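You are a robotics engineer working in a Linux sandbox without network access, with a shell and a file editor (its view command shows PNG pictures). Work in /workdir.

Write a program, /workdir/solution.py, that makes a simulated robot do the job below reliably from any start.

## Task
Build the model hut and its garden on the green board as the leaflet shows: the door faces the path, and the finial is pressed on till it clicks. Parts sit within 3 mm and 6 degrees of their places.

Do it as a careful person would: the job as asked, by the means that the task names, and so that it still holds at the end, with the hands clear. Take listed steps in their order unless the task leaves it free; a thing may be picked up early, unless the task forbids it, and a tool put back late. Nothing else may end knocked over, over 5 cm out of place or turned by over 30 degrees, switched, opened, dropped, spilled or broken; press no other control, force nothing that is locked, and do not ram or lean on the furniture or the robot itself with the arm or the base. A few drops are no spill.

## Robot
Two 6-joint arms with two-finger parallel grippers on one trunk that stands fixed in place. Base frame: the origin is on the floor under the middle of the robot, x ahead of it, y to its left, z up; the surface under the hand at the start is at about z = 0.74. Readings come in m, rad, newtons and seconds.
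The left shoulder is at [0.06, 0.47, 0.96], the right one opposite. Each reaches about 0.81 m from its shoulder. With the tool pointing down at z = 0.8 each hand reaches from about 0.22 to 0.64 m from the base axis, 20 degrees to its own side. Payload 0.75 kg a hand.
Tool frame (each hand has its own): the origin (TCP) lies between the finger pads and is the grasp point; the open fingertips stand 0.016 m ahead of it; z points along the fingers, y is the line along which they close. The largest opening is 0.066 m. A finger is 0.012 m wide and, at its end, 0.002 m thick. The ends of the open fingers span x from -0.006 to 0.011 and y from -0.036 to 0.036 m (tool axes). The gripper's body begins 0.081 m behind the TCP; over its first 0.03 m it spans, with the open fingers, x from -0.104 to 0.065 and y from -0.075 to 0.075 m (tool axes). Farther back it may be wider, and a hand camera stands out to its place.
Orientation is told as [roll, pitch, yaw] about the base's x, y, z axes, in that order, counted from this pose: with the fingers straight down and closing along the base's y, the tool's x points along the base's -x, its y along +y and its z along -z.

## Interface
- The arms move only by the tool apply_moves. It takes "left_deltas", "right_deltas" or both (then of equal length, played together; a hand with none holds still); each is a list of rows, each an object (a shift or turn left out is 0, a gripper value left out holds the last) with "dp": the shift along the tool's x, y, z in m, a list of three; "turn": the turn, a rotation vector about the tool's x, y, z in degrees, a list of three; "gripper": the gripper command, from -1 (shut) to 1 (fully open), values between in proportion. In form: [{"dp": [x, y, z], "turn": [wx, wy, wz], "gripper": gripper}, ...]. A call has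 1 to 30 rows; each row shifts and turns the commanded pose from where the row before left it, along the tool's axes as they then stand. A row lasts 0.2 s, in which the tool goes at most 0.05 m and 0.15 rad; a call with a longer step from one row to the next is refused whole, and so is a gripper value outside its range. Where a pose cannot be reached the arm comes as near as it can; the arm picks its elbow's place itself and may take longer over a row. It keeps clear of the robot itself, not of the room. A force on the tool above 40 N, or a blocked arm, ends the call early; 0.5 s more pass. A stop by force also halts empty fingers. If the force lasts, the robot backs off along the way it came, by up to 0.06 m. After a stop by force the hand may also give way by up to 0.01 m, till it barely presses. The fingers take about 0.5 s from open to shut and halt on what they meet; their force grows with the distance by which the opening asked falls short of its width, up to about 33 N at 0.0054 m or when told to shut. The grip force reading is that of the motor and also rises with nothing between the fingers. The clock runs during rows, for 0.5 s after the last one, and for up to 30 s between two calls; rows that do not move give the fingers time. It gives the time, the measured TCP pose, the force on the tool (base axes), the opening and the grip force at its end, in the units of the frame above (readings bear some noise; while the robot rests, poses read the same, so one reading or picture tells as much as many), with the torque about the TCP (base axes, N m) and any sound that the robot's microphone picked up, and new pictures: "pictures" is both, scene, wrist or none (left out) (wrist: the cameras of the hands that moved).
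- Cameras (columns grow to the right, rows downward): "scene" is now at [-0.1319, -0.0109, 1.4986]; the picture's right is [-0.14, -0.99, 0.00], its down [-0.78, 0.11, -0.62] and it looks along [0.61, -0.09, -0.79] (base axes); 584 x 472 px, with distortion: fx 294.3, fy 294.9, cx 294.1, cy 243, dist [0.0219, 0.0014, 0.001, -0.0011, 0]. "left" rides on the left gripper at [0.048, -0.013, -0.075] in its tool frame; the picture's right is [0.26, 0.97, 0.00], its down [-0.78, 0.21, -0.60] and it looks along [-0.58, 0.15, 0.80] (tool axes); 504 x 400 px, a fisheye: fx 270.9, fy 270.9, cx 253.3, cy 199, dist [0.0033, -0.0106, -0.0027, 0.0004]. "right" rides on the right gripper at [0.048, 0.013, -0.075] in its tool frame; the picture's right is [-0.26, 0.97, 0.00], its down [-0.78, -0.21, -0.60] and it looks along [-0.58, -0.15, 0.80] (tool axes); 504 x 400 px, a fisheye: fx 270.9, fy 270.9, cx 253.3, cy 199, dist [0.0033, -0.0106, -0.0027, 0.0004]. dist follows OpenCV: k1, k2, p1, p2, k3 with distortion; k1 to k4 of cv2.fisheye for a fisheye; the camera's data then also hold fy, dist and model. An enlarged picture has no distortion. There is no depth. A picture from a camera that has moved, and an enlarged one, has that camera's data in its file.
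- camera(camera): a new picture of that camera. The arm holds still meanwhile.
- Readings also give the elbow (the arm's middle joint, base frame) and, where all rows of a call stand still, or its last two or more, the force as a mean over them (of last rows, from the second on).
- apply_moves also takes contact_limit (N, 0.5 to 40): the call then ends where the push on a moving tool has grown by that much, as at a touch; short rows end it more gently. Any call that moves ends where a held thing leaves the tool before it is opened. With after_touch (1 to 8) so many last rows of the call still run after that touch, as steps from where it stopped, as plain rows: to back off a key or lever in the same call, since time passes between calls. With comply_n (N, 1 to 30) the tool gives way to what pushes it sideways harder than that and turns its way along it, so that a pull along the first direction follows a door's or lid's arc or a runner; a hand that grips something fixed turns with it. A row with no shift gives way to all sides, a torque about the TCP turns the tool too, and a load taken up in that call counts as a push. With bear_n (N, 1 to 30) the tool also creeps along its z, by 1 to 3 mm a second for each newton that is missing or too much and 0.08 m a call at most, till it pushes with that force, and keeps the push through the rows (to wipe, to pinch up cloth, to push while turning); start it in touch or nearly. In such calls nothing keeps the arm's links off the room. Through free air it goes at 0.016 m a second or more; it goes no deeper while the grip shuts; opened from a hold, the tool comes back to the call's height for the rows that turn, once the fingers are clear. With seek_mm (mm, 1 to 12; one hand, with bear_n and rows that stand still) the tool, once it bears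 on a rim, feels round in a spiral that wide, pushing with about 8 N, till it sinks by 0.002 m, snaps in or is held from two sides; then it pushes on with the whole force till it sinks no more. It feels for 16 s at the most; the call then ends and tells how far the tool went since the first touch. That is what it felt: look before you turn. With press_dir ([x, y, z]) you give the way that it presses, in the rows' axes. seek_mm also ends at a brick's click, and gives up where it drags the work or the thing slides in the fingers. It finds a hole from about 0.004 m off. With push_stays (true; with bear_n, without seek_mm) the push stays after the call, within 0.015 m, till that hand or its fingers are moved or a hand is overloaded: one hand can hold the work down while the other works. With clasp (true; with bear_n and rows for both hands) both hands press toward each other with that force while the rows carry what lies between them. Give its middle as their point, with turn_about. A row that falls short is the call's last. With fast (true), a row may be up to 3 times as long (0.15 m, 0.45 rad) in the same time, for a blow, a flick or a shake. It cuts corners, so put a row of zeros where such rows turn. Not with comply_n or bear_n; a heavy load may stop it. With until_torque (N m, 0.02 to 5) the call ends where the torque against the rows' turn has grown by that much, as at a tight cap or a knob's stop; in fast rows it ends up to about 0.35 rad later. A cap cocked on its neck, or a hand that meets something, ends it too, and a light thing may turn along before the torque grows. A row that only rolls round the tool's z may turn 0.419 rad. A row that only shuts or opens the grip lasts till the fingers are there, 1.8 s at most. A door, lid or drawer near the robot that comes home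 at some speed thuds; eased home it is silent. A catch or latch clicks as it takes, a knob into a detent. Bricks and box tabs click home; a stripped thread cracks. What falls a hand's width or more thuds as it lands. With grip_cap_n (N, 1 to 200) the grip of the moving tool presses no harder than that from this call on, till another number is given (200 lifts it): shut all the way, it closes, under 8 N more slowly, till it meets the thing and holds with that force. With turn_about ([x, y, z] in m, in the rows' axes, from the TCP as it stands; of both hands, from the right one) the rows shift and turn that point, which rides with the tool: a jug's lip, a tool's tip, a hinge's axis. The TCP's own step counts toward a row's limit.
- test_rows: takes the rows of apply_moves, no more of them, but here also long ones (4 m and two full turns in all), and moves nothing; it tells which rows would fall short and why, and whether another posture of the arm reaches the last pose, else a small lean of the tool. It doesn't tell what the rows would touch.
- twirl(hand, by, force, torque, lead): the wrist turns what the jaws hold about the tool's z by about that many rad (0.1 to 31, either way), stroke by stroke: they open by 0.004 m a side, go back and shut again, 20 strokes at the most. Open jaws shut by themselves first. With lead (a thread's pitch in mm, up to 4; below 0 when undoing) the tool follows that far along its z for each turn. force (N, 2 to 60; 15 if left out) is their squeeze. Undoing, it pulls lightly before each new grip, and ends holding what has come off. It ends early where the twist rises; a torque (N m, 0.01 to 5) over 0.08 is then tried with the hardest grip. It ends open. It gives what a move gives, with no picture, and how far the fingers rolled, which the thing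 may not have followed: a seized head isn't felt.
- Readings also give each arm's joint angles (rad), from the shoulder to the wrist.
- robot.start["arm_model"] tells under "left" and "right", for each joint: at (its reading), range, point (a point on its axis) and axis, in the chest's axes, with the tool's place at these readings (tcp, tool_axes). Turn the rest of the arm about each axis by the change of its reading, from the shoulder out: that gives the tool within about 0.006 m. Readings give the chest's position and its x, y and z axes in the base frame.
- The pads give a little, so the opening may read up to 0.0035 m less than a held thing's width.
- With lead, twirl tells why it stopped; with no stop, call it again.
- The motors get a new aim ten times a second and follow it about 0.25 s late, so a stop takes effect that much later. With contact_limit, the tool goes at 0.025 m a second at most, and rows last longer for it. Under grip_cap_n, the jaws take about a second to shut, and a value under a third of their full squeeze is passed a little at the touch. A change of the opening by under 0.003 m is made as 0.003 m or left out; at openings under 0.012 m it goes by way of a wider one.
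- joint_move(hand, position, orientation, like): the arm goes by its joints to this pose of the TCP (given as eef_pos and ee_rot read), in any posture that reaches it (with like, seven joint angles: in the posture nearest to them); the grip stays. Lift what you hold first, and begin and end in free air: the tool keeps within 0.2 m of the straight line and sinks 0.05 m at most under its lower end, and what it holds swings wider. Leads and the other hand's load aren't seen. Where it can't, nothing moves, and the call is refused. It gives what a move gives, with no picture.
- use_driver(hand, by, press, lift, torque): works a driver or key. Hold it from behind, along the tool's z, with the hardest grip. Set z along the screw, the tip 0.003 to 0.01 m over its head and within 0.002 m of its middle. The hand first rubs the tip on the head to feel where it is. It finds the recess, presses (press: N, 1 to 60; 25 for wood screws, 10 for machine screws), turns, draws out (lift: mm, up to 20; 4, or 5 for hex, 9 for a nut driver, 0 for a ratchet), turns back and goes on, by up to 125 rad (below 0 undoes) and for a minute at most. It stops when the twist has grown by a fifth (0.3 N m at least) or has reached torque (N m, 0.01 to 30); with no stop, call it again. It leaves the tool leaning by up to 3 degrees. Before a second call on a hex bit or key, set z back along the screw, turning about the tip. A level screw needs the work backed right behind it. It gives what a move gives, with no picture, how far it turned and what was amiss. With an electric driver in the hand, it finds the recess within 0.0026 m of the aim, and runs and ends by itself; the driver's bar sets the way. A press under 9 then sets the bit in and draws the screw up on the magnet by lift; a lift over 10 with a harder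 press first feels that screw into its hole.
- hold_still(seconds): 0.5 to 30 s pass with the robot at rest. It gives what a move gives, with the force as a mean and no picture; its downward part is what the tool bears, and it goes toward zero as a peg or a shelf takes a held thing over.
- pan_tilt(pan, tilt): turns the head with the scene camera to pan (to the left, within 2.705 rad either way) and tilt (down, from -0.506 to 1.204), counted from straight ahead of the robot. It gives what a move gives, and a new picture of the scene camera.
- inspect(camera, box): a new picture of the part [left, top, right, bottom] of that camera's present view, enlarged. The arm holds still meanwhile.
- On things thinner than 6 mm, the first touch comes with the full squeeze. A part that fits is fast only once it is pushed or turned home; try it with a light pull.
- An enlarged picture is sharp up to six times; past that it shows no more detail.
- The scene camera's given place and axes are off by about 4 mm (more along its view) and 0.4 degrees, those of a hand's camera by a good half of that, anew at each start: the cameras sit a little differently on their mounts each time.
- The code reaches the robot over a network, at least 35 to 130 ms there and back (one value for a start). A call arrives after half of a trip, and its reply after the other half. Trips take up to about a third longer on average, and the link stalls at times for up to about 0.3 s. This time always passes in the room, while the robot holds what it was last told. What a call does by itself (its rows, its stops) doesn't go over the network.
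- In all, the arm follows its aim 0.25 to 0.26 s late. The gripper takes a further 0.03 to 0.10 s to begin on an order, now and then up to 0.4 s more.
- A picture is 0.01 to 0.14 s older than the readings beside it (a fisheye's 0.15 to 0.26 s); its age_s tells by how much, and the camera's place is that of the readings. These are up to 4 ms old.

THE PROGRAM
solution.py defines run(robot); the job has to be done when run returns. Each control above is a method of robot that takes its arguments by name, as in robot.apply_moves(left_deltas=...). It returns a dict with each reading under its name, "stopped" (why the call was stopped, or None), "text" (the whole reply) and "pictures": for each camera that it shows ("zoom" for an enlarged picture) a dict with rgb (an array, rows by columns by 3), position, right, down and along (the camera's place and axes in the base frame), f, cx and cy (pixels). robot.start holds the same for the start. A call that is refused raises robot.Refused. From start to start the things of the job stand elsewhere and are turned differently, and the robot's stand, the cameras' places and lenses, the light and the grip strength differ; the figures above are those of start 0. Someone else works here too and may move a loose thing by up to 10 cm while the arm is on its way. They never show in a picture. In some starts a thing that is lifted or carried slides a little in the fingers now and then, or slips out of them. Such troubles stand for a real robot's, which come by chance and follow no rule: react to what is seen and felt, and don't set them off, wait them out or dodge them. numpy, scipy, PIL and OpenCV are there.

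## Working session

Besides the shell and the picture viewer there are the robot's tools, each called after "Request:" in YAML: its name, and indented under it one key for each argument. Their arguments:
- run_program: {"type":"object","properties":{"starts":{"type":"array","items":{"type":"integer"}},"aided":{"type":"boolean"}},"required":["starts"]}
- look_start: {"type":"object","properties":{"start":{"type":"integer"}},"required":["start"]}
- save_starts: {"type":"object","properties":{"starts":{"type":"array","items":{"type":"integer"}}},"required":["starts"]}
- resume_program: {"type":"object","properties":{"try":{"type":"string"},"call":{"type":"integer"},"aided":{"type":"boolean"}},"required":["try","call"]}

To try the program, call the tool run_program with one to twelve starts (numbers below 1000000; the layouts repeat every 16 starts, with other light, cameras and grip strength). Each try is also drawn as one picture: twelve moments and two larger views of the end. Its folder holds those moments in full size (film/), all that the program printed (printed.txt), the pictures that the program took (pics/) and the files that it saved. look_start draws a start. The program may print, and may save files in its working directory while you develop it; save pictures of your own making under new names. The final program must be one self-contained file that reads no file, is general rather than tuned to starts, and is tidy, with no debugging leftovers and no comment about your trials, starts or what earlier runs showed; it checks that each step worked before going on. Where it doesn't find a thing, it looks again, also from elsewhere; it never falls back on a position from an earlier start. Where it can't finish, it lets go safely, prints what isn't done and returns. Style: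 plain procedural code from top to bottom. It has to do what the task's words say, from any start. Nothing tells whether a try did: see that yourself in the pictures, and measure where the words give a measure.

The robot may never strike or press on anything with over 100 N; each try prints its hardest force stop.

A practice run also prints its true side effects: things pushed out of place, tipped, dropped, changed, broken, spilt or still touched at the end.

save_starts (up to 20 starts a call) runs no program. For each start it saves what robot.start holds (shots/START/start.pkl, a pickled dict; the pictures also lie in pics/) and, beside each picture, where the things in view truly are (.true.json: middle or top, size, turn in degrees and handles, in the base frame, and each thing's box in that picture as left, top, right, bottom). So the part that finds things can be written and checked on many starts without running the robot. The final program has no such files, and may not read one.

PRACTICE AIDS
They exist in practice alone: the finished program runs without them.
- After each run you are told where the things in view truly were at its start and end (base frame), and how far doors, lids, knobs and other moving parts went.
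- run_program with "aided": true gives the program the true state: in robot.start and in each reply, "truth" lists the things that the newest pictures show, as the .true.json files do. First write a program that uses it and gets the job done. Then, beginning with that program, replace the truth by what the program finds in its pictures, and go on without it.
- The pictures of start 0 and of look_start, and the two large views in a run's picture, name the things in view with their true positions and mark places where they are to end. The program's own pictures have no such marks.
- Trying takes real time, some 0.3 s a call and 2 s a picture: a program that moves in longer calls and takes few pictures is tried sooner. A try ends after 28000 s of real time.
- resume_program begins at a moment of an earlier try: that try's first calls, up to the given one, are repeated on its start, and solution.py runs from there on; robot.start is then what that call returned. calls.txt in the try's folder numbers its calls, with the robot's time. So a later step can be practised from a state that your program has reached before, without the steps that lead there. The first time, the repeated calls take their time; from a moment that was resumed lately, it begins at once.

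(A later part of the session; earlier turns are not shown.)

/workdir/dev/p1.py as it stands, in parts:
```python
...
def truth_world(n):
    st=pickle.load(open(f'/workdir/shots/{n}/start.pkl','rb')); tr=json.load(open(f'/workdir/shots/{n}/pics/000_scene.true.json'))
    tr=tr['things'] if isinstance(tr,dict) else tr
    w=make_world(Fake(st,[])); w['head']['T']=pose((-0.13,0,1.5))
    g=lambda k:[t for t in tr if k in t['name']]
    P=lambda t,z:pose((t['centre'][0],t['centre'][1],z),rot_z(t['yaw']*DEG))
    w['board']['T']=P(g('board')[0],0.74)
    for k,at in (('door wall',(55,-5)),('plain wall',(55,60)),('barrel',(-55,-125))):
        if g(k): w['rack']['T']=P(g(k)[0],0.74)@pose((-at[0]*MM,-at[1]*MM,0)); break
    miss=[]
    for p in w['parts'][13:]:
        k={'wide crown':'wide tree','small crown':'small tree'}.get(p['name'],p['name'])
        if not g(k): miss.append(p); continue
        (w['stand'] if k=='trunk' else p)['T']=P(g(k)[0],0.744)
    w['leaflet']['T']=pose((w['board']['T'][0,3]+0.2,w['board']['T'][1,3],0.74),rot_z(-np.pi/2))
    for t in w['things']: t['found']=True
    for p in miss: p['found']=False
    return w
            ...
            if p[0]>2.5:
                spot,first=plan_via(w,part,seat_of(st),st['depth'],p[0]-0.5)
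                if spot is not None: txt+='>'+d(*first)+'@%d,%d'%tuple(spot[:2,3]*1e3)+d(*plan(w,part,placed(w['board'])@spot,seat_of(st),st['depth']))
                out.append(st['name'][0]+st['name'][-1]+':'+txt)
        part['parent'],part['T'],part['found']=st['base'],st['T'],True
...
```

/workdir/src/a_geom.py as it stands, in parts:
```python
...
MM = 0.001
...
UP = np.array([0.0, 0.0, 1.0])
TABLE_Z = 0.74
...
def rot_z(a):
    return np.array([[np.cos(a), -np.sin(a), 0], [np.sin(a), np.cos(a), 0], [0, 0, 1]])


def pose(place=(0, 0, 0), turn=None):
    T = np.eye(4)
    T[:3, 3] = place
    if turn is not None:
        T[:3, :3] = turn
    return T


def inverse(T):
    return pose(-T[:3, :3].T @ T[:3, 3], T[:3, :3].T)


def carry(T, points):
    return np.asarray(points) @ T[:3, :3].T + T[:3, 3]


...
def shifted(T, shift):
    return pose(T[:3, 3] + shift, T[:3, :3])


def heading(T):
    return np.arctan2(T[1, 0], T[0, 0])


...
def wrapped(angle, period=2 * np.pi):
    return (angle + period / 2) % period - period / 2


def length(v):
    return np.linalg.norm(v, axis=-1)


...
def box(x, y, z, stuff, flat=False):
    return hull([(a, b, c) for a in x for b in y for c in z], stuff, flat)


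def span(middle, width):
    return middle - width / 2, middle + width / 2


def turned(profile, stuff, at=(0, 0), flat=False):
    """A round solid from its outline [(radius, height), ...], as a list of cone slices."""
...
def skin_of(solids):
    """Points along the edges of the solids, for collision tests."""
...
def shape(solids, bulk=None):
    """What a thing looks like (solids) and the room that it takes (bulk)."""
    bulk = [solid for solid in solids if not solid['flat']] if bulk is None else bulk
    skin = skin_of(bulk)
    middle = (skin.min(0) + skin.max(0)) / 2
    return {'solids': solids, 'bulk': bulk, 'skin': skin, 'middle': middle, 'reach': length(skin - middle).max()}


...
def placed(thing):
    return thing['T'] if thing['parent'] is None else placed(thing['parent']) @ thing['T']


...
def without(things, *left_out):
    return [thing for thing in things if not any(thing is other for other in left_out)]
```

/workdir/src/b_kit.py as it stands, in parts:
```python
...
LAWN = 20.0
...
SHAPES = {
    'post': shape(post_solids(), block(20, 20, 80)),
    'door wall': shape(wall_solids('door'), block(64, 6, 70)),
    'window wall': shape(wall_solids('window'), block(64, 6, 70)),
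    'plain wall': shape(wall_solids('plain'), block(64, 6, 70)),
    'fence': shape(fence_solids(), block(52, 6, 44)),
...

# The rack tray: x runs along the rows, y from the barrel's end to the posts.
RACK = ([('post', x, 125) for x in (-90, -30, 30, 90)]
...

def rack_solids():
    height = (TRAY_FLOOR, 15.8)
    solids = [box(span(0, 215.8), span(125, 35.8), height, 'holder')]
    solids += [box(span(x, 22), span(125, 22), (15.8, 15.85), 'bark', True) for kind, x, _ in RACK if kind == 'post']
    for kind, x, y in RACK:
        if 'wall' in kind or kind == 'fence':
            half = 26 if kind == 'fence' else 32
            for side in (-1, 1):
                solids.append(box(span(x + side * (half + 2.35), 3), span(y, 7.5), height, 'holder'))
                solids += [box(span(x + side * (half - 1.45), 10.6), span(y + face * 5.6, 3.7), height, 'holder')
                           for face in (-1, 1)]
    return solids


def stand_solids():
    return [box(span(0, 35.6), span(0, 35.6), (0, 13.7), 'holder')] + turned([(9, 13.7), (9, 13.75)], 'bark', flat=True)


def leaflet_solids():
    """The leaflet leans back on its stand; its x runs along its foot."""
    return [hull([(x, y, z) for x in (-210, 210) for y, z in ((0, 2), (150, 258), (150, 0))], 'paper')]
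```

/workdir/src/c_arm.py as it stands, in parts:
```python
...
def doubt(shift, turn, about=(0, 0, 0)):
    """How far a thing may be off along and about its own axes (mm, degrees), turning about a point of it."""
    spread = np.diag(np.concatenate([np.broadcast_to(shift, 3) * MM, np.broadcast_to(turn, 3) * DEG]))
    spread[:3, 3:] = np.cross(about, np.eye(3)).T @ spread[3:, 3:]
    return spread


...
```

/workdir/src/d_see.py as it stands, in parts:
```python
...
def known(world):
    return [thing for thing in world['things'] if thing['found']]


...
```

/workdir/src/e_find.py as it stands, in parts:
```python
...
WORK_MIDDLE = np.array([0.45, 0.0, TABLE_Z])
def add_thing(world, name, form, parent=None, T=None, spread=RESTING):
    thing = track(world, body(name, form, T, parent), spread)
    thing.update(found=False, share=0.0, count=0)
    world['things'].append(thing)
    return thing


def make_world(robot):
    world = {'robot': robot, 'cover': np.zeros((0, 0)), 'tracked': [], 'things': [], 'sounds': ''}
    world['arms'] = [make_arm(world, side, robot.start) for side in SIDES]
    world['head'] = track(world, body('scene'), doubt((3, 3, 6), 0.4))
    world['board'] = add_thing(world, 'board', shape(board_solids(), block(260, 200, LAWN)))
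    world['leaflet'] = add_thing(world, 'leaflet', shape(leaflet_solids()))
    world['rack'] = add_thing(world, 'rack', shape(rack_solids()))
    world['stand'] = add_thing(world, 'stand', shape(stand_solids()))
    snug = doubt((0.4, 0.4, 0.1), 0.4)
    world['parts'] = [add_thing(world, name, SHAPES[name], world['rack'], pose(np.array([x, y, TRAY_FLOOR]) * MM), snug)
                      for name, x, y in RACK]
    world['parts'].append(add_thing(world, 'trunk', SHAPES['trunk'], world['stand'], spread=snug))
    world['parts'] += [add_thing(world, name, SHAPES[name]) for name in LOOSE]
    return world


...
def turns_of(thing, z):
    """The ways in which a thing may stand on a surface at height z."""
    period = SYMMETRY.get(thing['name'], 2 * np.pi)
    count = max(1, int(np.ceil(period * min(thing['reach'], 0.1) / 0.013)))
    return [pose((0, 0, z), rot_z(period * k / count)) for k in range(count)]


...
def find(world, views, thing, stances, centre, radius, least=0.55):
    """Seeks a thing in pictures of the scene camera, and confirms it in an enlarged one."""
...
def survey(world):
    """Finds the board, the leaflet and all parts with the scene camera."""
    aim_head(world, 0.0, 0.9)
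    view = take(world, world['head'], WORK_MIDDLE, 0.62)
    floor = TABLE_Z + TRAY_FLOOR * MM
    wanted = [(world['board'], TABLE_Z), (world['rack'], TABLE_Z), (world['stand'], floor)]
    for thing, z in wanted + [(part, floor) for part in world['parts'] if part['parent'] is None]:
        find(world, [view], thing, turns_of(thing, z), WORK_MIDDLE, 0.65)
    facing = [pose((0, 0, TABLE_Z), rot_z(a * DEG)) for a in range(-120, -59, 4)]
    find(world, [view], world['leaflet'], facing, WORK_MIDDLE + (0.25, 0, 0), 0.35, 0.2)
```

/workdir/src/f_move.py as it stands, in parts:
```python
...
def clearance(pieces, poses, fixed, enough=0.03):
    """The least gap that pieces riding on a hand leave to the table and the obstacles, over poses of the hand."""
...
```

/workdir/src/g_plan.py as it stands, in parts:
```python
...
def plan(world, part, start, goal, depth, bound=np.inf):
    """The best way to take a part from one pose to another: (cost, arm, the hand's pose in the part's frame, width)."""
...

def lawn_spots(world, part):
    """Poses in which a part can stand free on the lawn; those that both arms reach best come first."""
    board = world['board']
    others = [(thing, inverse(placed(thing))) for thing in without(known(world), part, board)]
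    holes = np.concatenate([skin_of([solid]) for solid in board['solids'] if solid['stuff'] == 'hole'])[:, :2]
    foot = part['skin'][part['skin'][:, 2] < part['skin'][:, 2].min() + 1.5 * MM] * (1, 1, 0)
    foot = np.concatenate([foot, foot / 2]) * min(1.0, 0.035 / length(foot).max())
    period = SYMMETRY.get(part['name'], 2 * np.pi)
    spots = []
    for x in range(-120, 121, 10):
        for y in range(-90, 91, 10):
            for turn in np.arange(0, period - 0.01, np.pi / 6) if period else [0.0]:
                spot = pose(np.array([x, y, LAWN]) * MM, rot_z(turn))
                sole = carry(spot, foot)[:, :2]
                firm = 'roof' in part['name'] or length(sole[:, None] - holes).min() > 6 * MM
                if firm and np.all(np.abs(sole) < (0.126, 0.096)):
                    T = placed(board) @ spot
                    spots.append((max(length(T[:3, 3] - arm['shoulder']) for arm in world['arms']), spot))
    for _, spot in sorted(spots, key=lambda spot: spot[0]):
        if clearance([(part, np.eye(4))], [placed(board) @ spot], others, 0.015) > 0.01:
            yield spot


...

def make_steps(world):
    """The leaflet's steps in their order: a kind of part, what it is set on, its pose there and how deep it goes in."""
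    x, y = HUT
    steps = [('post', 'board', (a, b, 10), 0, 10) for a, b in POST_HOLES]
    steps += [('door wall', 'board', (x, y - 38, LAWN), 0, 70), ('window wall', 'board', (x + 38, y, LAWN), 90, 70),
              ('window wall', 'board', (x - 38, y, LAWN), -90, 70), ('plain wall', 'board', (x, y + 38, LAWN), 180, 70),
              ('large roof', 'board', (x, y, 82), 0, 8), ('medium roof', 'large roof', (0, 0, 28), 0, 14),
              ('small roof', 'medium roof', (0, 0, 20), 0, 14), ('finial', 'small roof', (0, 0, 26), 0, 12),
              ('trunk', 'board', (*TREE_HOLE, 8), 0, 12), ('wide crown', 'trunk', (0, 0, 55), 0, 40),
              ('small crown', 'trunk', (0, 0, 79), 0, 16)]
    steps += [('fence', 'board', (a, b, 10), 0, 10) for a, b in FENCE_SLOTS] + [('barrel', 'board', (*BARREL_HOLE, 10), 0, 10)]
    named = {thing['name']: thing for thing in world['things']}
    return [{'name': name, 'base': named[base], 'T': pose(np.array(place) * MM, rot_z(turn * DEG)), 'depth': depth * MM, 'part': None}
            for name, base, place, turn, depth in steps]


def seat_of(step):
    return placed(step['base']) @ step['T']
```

View /workdir/dev/m.png

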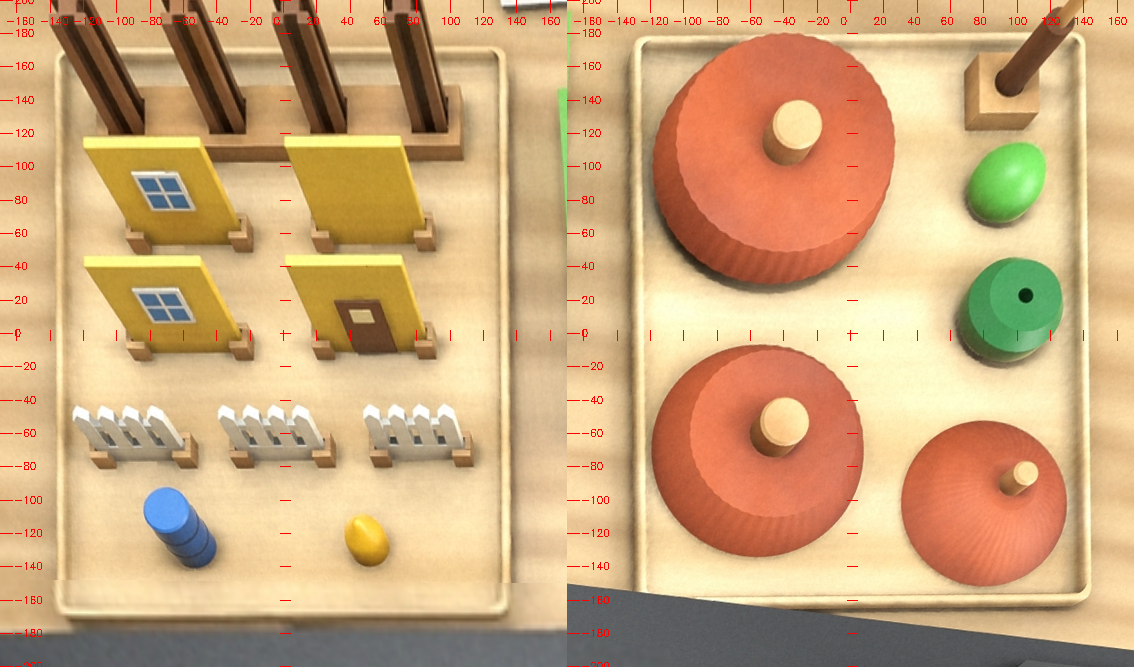

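```bash
cd /workdir; python3 - <<'E'
s=open('src/b_kit.py').read()
a=s.index('# The rack tray'); b=s.index('def rack_solids')
s=s[:a]+'''# How the kit is packed in its two trays.
RACK = ([('post', x, 125) for x in (-90, -30, 30, 90)]
        + [('window wall', -55, 60), ('plain wall', 55, 60), ('window wall', -55, -5), ('door wall', 55, -5)]
        + [('fence', x, -70) for x in (-83, 0, 83)] + [('barrel', -55, -125), ('finial', 50, -125)])
TRAY = [('trunk', 85, 135), ('large roof', -55, 90), ('medium roof', -60, -75), ('small roof', 76, -108),
        ('wide crown', 86, 2), ('small crown', 85, 78)]
TRAY_FLOOR = 4.0
TRAY_HALF = np.array([135.0, 170.0])
ROUND = [name for name, _, _ in TRAY] + ['barrel', 'finial']
SYMMETRY = {'post': np.pi / 2, 'plain wall': np.pi, 'fence': np.pi, **{name: 0.0 for name in ROUND}}


def tray_shape(holders):
    x, y = TRAY_HALF
    rims = [box(span(side * (x - 2.5), 5), (-y, y), (0, 12), 'table') for side in (-1, 1)]
    rims += [box((-x, x), span(side * (y - 2.5), 5), (0, 12), 'table') for side in (-1, 1)]
    return shape(holders, rims + [solid for solid in holders if not solid['flat']])


'''+s[b:]
a=s.index('def stand_solids'); b=s.index('def leaflet_solids')
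s=s[:a]+'''def stand_solids():
    _, x, y = TRAY[0]
    return [box(span(x, 35.6), span(y, 35.6), (TRAY_FLOOR, 17.7), 'holder')] + turned([(9, 17.7), (9, 17.75)], 'bark', (x, y), True)


'''+s[b:]
open('src/b_kit.py','w').write(s)
s=open('src/e_find.py').read()
a=s.index("    world['rack'] = add"); b=s.index("    return world\n")
s=s[:a]+'''    world['trays'] = [add_thing(world, 'rack', tray_shape(rack_solids())), add_thing(world, 'tray', tray_shape(stand_solids()))]
    world['parts'] = [add_thing(world, name, SHAPES[name], tray, pose(np.array([x, y, TRAY_FLOOR]) * MM), doubt((0.6, 0.6, 0.1), 0.3))
                      for tray, packed in zip(world['trays'], (RACK, TRAY)) for name, x, y in packed]
'''+s[b:]
a=s.index("    floor = TABLE_Z"); b=s.index("    facing =")
s=s[:a]+'''    for thing in [world['board']] + world['trays']:
        find(world, [view], thing, turns_of(thing, TABLE_Z), WORK_MIDDLE, 0.65)
'''+s[b:]
open('src/e_find.py','w').write(s)
s=open('src/g_plan.py').read()
a=s.index('def lawn_spots'); b=s.index('def make_steps')
s=s[:a]+'''def free_spots(world, part):
    """Where a part can stand free, on the lawn or on the table between the trays: (what it stands on, its pose there).
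    The spots that both arms reach best come first."""
    board = world['board']
    holes = skin_of([solid for solid in board['solids'] if solid['stuff'] == 'hole'])[:, :2]
    foot = part['skin'][part['skin'][:, 2] < part['skin'][:, 2].min() + 1.5 * MM] * (1, 1, 0)
    foot = np.concatenate([foot, foot / 2]) * min(1.0, 0.035 / length(foot).max())
    front = min(carry(placed(tray), tray['skin'])[:, 0].min() for tray in world['trays'])
    period = SYMMETRY.get(part['name'], 2 * np.pi)
    spots = []
    for x, y in np.mgrid[front:0.6:0.012, -0.15:0.15:0.012].reshape(2, -1).T:
        for turn in np.arange(0, period - 0.01, np.pi / 6) if period else [0.0]:
            T = pose((x, y, TABLE_Z), rot_z(turn))
            sole = carry(inverse(placed(board)) @ T, foot)[:, :2]
            if np.all(np.abs(sole) < (0.126, 0.096)):
                if 'roof' in part['name'] or length(sole[:, None] - holes).min() > 6 * MM:
                    spots.append((board, shifted(T, UP * LAWN * MM)))
            elif x > front + part['reach'] and np.any(np.abs(sole.mean(0)) > (0.13, 0.1)):
                if all(np.any(np.abs(carry(inverse(placed(tray)), T[:3, 3])[:2]) > TRAY_HALF * MM) for tray in world['trays']):
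                    spots.append((None, T))
    for base, T in sorted(spots, key=lambda spot: max(length(spot[1][:3, 3] - arm['shoulder']) for arm in world['arms'])):
        others = [(thing, inverse(placed(thing))) for thing in without(known(world), part, base)]
        if clearance([(part, np.eye(4))], [shifted(T, UP * 0.016)], others, 0.015) > 0.012:
            yield base, T


def plan_via(world, part, goal, depth, bound):
    """A spot where one hand leaves a part for the other: what it stands on, its pose, and the plan to bring it there."""
    best, tried = (bound, None, None, None), []
    for base, T in free_spots(world, part):
        if all(length((T - other)[:2, 3]) > 0.035 or abs(wrapped(heading(T) - heading(other))) > 0.4 for other in tried):
            tried.append(T)
            second = plan(world, part, T, goal, depth, best[0] - 0.3)
            first = plan(world, part, placed(part), T, 0.0, best[0] - second[0]) if second[1] else second
            if first[1] is not None:
                best = first[0] + second[0], base, T, first
            if len(tried) >= (12 if best[2] is not None else 30):
                break
    return best[1:]


'''+s[b:]
open('src/g_plan.py','w').write(s)
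s=open('dev/p1.py').read()
a=s.index("    for k,at in (('door"); b=s.index("    w['leaflet']['T']")
s=s[:a]+'''    for k,at in (('door wall',(55,-5)),('plain wall',(55,60)),('barrel',(-55,-125))):
        if g(k): w['trays'][0]['T']=P(g(k)[0],0.74)@pose((-at[0]*MM,-at[1]*MM,0)); break
    w['trays'][1]['T']=P(g('medium')[0],0.74)@pose((0.06,0.075,0)); miss=[]
'''+s[b:]
s=s.replace("spot,first=plan_via","base,spot,first=plan_via").replace("'@%d,%d'%tuple(spot[:2,3]*1e3)+d(*plan(w,part,placed(w['board'])@spot,","'@%s'%('B' if base else 'T')+d(*plan(w,part,spot,")
s=s.replace("                out.append(st","                else: txt+='['+d(*plan(w,part,pose((0.3,0,0.9)),seat_of(st),st['depth']))+']'\n                out.append(st")
open('dev/p1.py','w').write(s)
E
export OMP_NUM_THREADS=1; (python3 dev/p1.py 0 1 3 7 8 > /tmp/a.txt 2>&1 &  python3 dev/p1.py 9 10 12 13 15 > /tmp/b.txt 2>&1; wait); cat /tmp/a.txt /tmp/b.txt
```

```text
0 39s pt:l42(2.6)>l6(0.4)@Tr-18(0.6) wl:l-48(3.3)>l0(0.4)@Tr-6(0.9) fe:l-36e(2.5)>l-18e(0.6)@Tr-24(0.8) bl:XX>l0(0.3)@Tr-18(0.9)
1 82s tk:XX>r0(0.3)@Tl-42(2.2) wn:XX>r-18(1.0)@Tl-36(2.1) sn:r-48(3.8)>r-18(1.3)@Tl-18(2.0) fe:XX>l-18e(0.6)@Tr-18e(1.0) fe:XX>l12e(0.7)@Tr-12(0.7) bl:XX>l0(0.3)@Tr-30(1.4)
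3 39s fe:l-24(3.3)>l-18e(0.9)@Tr-12(1.1) bl:XX>l-24(1.3)@Br-24(2.4)
7 17s pt:XX[XX] fe:XX>l0(0.4)@Tr0(0.6) bl:XX>l-6(0.2)@Tr-18(0.7)
8 51s tk:XX>r-6(0.2)@Tl-30(1.7) wn:XX[l-18(0.8)] sn:XX>r-30(2.0)@Bl-18(2.2) fe:XX>l0(0.8)@Tr-18e(1.6) fe:XX[XX] bl:XX[r-42(2.3)]
9 45s pt:l54(6.5)>l-12(0.4)@Tr-18(0.3) wl:XX>l-24(0.5)@Tr0(0.4) fe:XX>l-12e(0.7)@Tr-12e(1.3) fe:XX>l-24e(0.5)@Tr-18(0.9) bl:XX>l-18(0.3)@Tr-24(0.6)
10 99s dl:XX>l0(0.6)@Br-12(0.7) tk:XX>r0(0.2)@Tl-24(1.4) wn:XX>r0(1.0)@Tl-12(1.7) sn:XX>r0(1.3)@Tl-12(1.7) fe:XX>l0(1.0)@Tr-12e(0.8) fe:XX[XX] fe:XX[XX] bl:XX[XX]
12 12s lf:XX[l-6(0.3)] sf:r-60(4.0)>r0(0.4)@Tl-12(0.4)
13 43s pt:l48(3.2)>l0(0.6)@Tr-12(0.4) wl:XX>l0(0.5)@Br-12(0.5) fe:XX>l6e(0.5)@Tr-12e(0.9) bl:XX>l0(0.2)@Tr-12(1.0)
15 40s tk:XX>r-12(0.3)@Tl-30(1.2) wn:XX>r0(0.9)@Tl-18(1.8) sn:XX>r0(1.3)@Tl-12(1.7) fe:XX[XX] fe:XX[XX] bl:XX[XX]
```

```bash
cd /workdir; ls; ls src dev; wc -l src/*; cat src/a_geom.py src/b_kit.py
```

```text
__pycache__
dev
pics
runs
shots
solution.py
src
src_old
start0
dev:
a1.py
a2.py
a3.py
a4.py
a5.py
a6.py
ba.py
dv.py
e2.py
e3.py
e4.py
e5.py
e6.py
e7.py
e8.py
e9.py
hooks.py
lt.py
m.png
m2.png
mk.sh
mont.py
p1.py
par1.pkl
poses.pkl
r1.py
r2.py
r3.py
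t1.py
t10.py
t11.py
t12.py
t2.py
t3.py
t4.py
t5.py
t6.py
t7.py
t8.py
t9.py
tile.py
v.py
xlib.py

src:
a_geom.py
b_kit.py
c_arm.py
d_see.py
e_find.py
f_move.py
g_plan.py
  203 src/a_geom.py
  117 src/b_kit.py
  190 src/c_arm.py
  398 src/d_see.py
  108 src/e_find.py
  205 src/f_move.py
  145 src/g_plan.py
 1366 total
"""Builds the model hut and its garden with two soft arms, guided by their cameras."""
import cv2
import numpy as np
from scipy.linalg import block_diag
from scipy.spatial import ConvexHull
from scipy.spatial.transform import Rotation

MM = 0.001
DEG = np.pi / 180
UP = np.array([0.0, 0.0, 1.0])
TABLE_Z = 0.74


# ---------------------------------------------------------------- poses

def rot_x(a):
    return np.array([[1, 0, 0], [0, np.cos(a), -np.sin(a)], [0, np.sin(a), np.cos(a)]])


def rot_y(a):
    return np.array([[np.cos(a), 0, np.sin(a)], [0, 1, 0], [-np.sin(a), 0, np.cos(a)]])


def rot_z(a):
    return np.array([[np.cos(a), -np.sin(a), 0], [np.sin(a), np.cos(a), 0], [0, 0, 1]])


def pose(place=(0, 0, 0), turn=None):
    T = np.eye(4)
    T[:3, 3] = place
    if turn is not None:
        T[:3, :3] = turn
    return T


def inverse(T):
    return pose(-T[:3, :3].T @ T[:3, 3], T[:3, :3].T)


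def carry(T, points):
    return np.asarray(points) @ T[:3, :3].T + T[:3, 3]


def turn_of(vector):
    return cv2.Rodrigues(np.asarray(vector, float))[0]


def vector_of(turn):
    return Rotation.from_matrix(turn).as_rotvec()


def step_pose(step):
    return pose(step[:3], turn_of(step[3:]))


def step_of(T):
    return np.concatenate([T[:3, 3], vector_of(T[:3, :3])])


def adjoint(T):
    """Turns a small step along a pose's own axes into the shift and turn that it gives the room's origin."""
    R = T[:3, :3]
    return np.block([[R, np.cross(T[:3, 3], R.T).T], [np.zeros((3, 3)), R]])


def shifted(T, shift):
    return pose(T[:3, 3] + shift, T[:3, :3])


def heading(T):
    return np.arctan2(T[1, 0], T[0, 0])


def lean(T):
    return np.arccos(np.clip(T[2, 2], -1, 1))


def wrapped(angle, period=2 * np.pi):
    return (angle + period / 2) % period - period / 2


def length(v):
    return np.linalg.norm(v, axis=-1)


def unit(v):
    return v / (length(v)[..., None] + 1e-12)


# ---------------------------------------------------------------- solids (sizes in mm)

def hull(corners, stuff, flat=False):
    """A convex solid. A flat one is a mark on a face: a hole, a path."""
    corners = np.array(corners, float) * MM
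    planes = []
    for plane in ConvexHull(corners).equations:
        if not any(np.allclose(plane, other, atol=1e-6) for other in planes):
            planes.append(plane)
    planes = np.array(planes)
    on = np.abs(corners @ planes[:, :3].T + planes[:, 3]) < 1e-7
    edges = []
    for i in range(len(planes)):
        for j in range(i):
            ends = corners[on[:, i] & on[:, j]]
            if len(ends) == 2 and (not flat or max(planes[i, 2], planes[j, 2]) > 0.99):
                edges.append([ends[0], ends[1], planes[i, :3], planes[j, :3]])
    middle = corners.mean(0)
    return {'planes': planes[np.arange(8) % len(planes)], 'edges': np.array(edges), 'stuff': stuff, 'flat': flat,
            'corners': corners, 'middle': middle, 'reach': length(corners - middle).max()}


def box(x, y, z, stuff, flat=False):
    return hull([(a, b, c) for a in x for b in y for c in z], stuff, flat)


def span(middle, width):
    return middle - width / 2, middle + width / 2


def turned(profile, stuff, at=(0, 0), flat=False):
    """A round solid from its outline [(radius, height), ...], as a list of cone slices."""
    profile = np.array(profile, float) * MM
    at = np.array(at, float) * MM
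    sides = unit(np.diff(profile, axis=0)[:, ::-1] * [1, -1])
    slices = []
    for i in range(len(sides)):
        (r0, z0), (r1, z1) = profile[i], profile[i + 1]
        rings = [(r1, z1, sides[i], sides[i + 1] if i + 1 < len(sides) else np.array([0.0, 1.0]))]
        if i == 0 and not flat:
            rings.append((r0, z0, sides[0], np.array([0.0, -1.0])))
        slices.append({'cone': np.array([at[0], at[1], r0, z0, r1, z1]), 'rings': rings, 'side': sides[i],
                       'stuff': stuff, 'flat': flat, 'middle': np.array([at[0], at[1], (z0 + z1) / 2]),
                       'reach': np.hypot(max(r0, r1), (z1 - z0) / 2)})
    return slices


def skin_of(solids):
    """Points along the edges of the solids, for collision tests."""
    points = [np.zeros((0, 3))]
    for solid in solids:
        for a, b, _, _ in solid.get('edges', []):
            points.append(np.linspace(a, b, 2 + int(length(b - a) / (6 * MM))))
        if 'cone' in solid:
            x, y, r0, z0, r1, z1 = solid['cone']
            for r, z in np.linspace((r0, z0), (r1, z1), 2 + int((z1 - z0) / (12 * MM))):
                a = np.linspace(0, 2 * np.pi, 8 + int(r / MM), endpoint=False)
                points.append(np.column_stack([x + r * np.cos(a), y + r * np.sin(a), z + 0 * a]))
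    return np.unique(np.concatenate(points).round(4), axis=0)


def shape(solids, bulk=None):
    """What a thing looks like (solids) and the room that it takes (bulk)."""
    bulk = [solid for solid in solids if not solid['flat']] if bulk is None else bulk
    skin = skin_of(bulk)
    middle = (skin.min(0) + skin.max(0)) / 2
    return {'solids': solids, 'bulk': bulk, 'skin': skin, 'middle': middle, 'reach': length(skin - middle).max()}


def distance_to(solids, points):
    """The signed distance of the nearest of the points from the solids; it errs on the small side."""
    nearest = 9.0
    for solid in solids:
        if 'planes' in solid:
            away = (points @ solid['planes'][:, :3].T + solid['planes'][:, 3]).max(-1)
        else:
            x, y, r0, z0, _, z1 = solid['cone']
            side = (length(points[..., :2] - (x, y)) - r0) * solid['side'][0] + (points[..., 2] - z0) * solid['side'][1]
            away = np.maximum(side, np.maximum(z0 - points[..., 2], points[..., 2] - z1))
        nearest = min(nearest, away.min(initial=9.0))
    return nearest


def gap_between(one, other, T, enough):
    """The gap between two shapes, the first at pose T in the other's frame, as far as it is under enough."""
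    if length(carry(T, one['middle']) - other['middle']) > one['reach'] + other['reach'] + enough:
        return enough
    for a, b, step in ((one, other, T), (other, one, inverse(T))):
        points = carry(step, a['skin'])
        points = points[length(points - b['middle']) < b['reach'] + enough]
        if len(points):
            enough = min(enough, distance_to(b['bulk'], points))
    return enough


def body(name, form=None, T=None, parent=None):
    """A rigid thing; T is its pose in its parent, or in the room if it has none."""
    return {'name': name, **(form or {}), 'T': np.eye(4) if T is None else T, 'parent': parent}


def placed(thing):
    return thing['T'] if thing['parent'] is None else placed(thing['parent']) @ thing['T']


def middle_of(thing):
    return carry(placed(thing), thing['middle'])


def rides_on(thing, other):
    return thing is other or (thing['parent'] is not None and rides_on(thing['parent'], other))


def without(things, *left_out):
    return [thing for thing in things if not any(thing is other for other in left_out)]


# ---------------------------------------------------------------- the kit

COLOURS = {'table': (215, 180, 135), 'lawn': (145, 205, 115), 'hole': (73, 113, 57), 'path': (255, 240, 180),
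           'bark': (150, 105, 75), 'holder': (195, 150, 104), 'wall': (255, 215, 88), 'white': (245, 235, 215),
           'pane': (115, 155, 200), 'tile': (215, 115, 78), 'peg': (230, 185, 130), 'blue': (90, 130, 190),
           'gold': (235, 185, 75), 'fir': (85, 145, 88), 'leaf': (133, 212, 99), 'dark': (50, 48, 48),
           'shade': (15, 42, 20), 'paper': (250, 255, 255)}
STUFFS = list(COLOURS)

HUT = (-35.0, 30.0)
POST_HOLES = [(HUT[0] + a, HUT[1] + b) for a in (-38, 38) for b in (-38, 38)]
FENCE_SLOTS = [(-92.0, -80.0), (25.0, -80.0), (92.0, -80.0)]
TREE_HOLE = (90.0, 52.0)
BARREL_HOLE = (66.0, -22.0)
LAWN = 20.0


def board_solids():
    top = (LAWN, LAWN + 0.05)
    solids = [box(span(0, 260), span(0, 200), (1.5, LAWN), 'lawn')]
    solids += [box(span(x, 20.8), span(y, 20.8), top, 'hole', True) for x, y in POST_HOLES]
    solids += [box(span(x, 53), span(y, 6.8), top, 'hole', True) for x, y in FENCE_SLOTS]
    solids += turned([(8.4, z) for z in top], 'hole', TREE_HOLE, True)
    solids += turned([(13.4, z) for z in top], 'hole', BARREL_HOLE, True)
    path = [(-58, -99), (-11.4, -99), (-23.6, -10.7), (-45.8, -10.7)]
    return solids + [hull([(x, y, z) for x, y in path for z in top], 'path', True)]


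def post_solids():
    ridges = [box(span(x, 5.95), span(y, 5.95), (0.2, 79.9), 'bark') for x in (-6.8, 6.8) for y in (-6.8, 6.8)]
    return ridges + [box(span(0, 9.7), span(0, 9.7), (0.22, 79.88), 'bark')]


def wall_solids(kind):
    """A wall runs along its x; its outer face looks along -y."""
    solids = [box(span(0, 63.4), span(0, 5.7), (0.3, 69.6), 'wall')]
    if kind == 'door':
        solids.append(box(span(0, 25.6), (-4.6, -2.5), (0.5, 43.7), 'bark'))
    if kind == 'window':
        solids.append(box(span(0, 25.5), (-4.5, -2.5), (28.2, 53.5), 'white'))
        solids += [box(span(x, 9.7), (-4.6, -4.5), span(z, 9.7), 'pane') for x in (-5.8, 5.8) for z in (35, 46.6)]
    return solids


def fence_solids():
    solids = [box(span(0, 51.4), span(0, 5.6), (0.2, 15.6), 'white'), box(span(0, 46), span(0, 3.9), (28.2, 32.8), 'white')]
    for x in (-21.3, -7.1, 7.1, 21.3):
        outline = [(x - 4.4, 15), (x + 4.4, 15), (x + 4.4, 39), (x, 43.7), (x - 4.4, 39)]
        solids.append(hull([(a, y, z) for a, z in outline for y in (-2.8, 2.8)], 'white'))
    return solids


def block(width, depth, height):
    return [box(span(0, width), span(0, depth), (0, height), 'dark')]


SHAPES = {
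    'post': shape(post_solids(), block(20, 20, 80)),
    'door wall': shape(wall_solids('door'), block(64, 6, 70)),
    'window wall': shape(wall_solids('window'), block(64, 6, 70)),
    'plain wall': shape(wall_solids('plain'), block(64, 6, 70)),
    'fence': shape(fence_solids(), block(52, 6, 44)),
    'barrel': shape(turned([(12, 0), (13, 1), (13, 40.6), (11.8, 41.8)], 'blue')),
    'finial': shape(turned([(12, 0), (12, 11), (11, 15), (7, 20), (3, 25), (0.7, 30)], 'gold')),
    'large roof': shape(turned([(70.3, 8.5), (63.7, 27.5)], 'tile') + turned([(14, 27.5), (14, 40.2), (12.3, 41.8)], 'peg')),
    'medium roof': shape(turned([(64.2, 0), (49.3, 19.7)], 'tile') + turned([(14, 19.7), (14, 32.2), (12.3, 33.8)], 'peg')),
    'small roof': shape(turned([(50.2, 0), (37.4, 12), (23, 20.5), (7, 26)], 'tile')
                        + turned([(7, 26), (7, 36.2), (5.4, 37.8)], 'peg')),
    'trunk': shape(turned([(7, 0), (8, 1), (8, 54.8)], 'bark') + turned([(4, 54.8), (4, 93.7), (3, 94.7)], 'peg')),
    'wide crown': shape(turned([(24, 0), (28, 8), (28, 15.5), (21, 23.7)], 'fir')
                        + turned([(4.4, 23.7), (4.4, 23.75)], 'shade', flat=True)),
    'small crown': shape(turned([(15.7, 0), (19.4, 5), (20, 12), (16.5, 20), (10.3, 26), (2, 29)], 'leaf')),
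}

# How the kit is packed in its two trays.
RACK = ([('post', x, 125) for x in (-90, -30, 30, 90)]
        + [('window wall', -55, 60), ('plain wall', 55, 60), ('window wall', -55, -5), ('door wall', 55, -5)]
        + [('fence', x, -70) for x in (-83, 0, 83)] + [('barrel', -55, -125), ('finial', 50, -125)])
TRAY = [('trunk', 85, 135), ('large roof', -55, 90), ('medium roof', -60, -75), ('small roof', 76, -108),
        ('wide crown', 86, 2), ('small crown', 85, 78)]
TRAY_FLOOR = 4.0
TRAY_HALF = np.array([135.0, 170.0])
ROUND = [name for name, _, _ in TRAY] + ['barrel', 'finial']
SYMMETRY = {'post': np.pi / 2, 'plain wall': np.pi, 'fence': np.pi, **{name: 0.0 for name in ROUND}}


def tray_shape(holders):
    x, y = TRAY_HALF
    rims = [box(span(side * (x - 2.5), 5), (-y, y), (0, 12), 'table') for side in (-1, 1)]
    rims += [box((-x, x), span(side * (y - 2.5), 5), (0, 12), 'table') for side in (-1, 1)]
    return shape(holders, rims + [solid for solid in holders if not solid['flat']])


def rack_solids():
    height = (TRAY_FLOOR, 15.8)
    solids = [box(span(0, 215.8), span(125, 35.8), height, 'holder')]
    solids += [box(span(x, 22), span(125, 22), (15.8, 15.85), 'bark', True) for kind, x, _ in RACK if kind == 'post']
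    for kind, x, y in RACK:
        if 'wall' in kind or kind == 'fence':
            half = 26 if kind == 'fence' else 32
            for side in (-1, 1):
                solids.append(box(span(x + side * (half + 2.35), 3), span(y, 7.5), height, 'holder'))
                solids += [box(span(x + side * (half - 1.45), 10.6), span(y + face * 5.6, 3.7), height, 'holder')
                           for face in (-1, 1)]
    return solids


def stand_solids():
    _, x, y = TRAY[0]
    return [box(span(x, 35.6), span(y, 35.6), (TRAY_FLOOR, 17.7), 'holder')] + turned([(9, 17.7), (9, 17.75)], 'bark', (x, y), True)


def leaflet_solids():
    """The leaflet leans back on its stand; its x runs along its foot."""
    return [hull([(x, y, z) for x in (-210, 210) for y, z in ((0, 2), (150, 258), (150, 0))], 'paper')]
```

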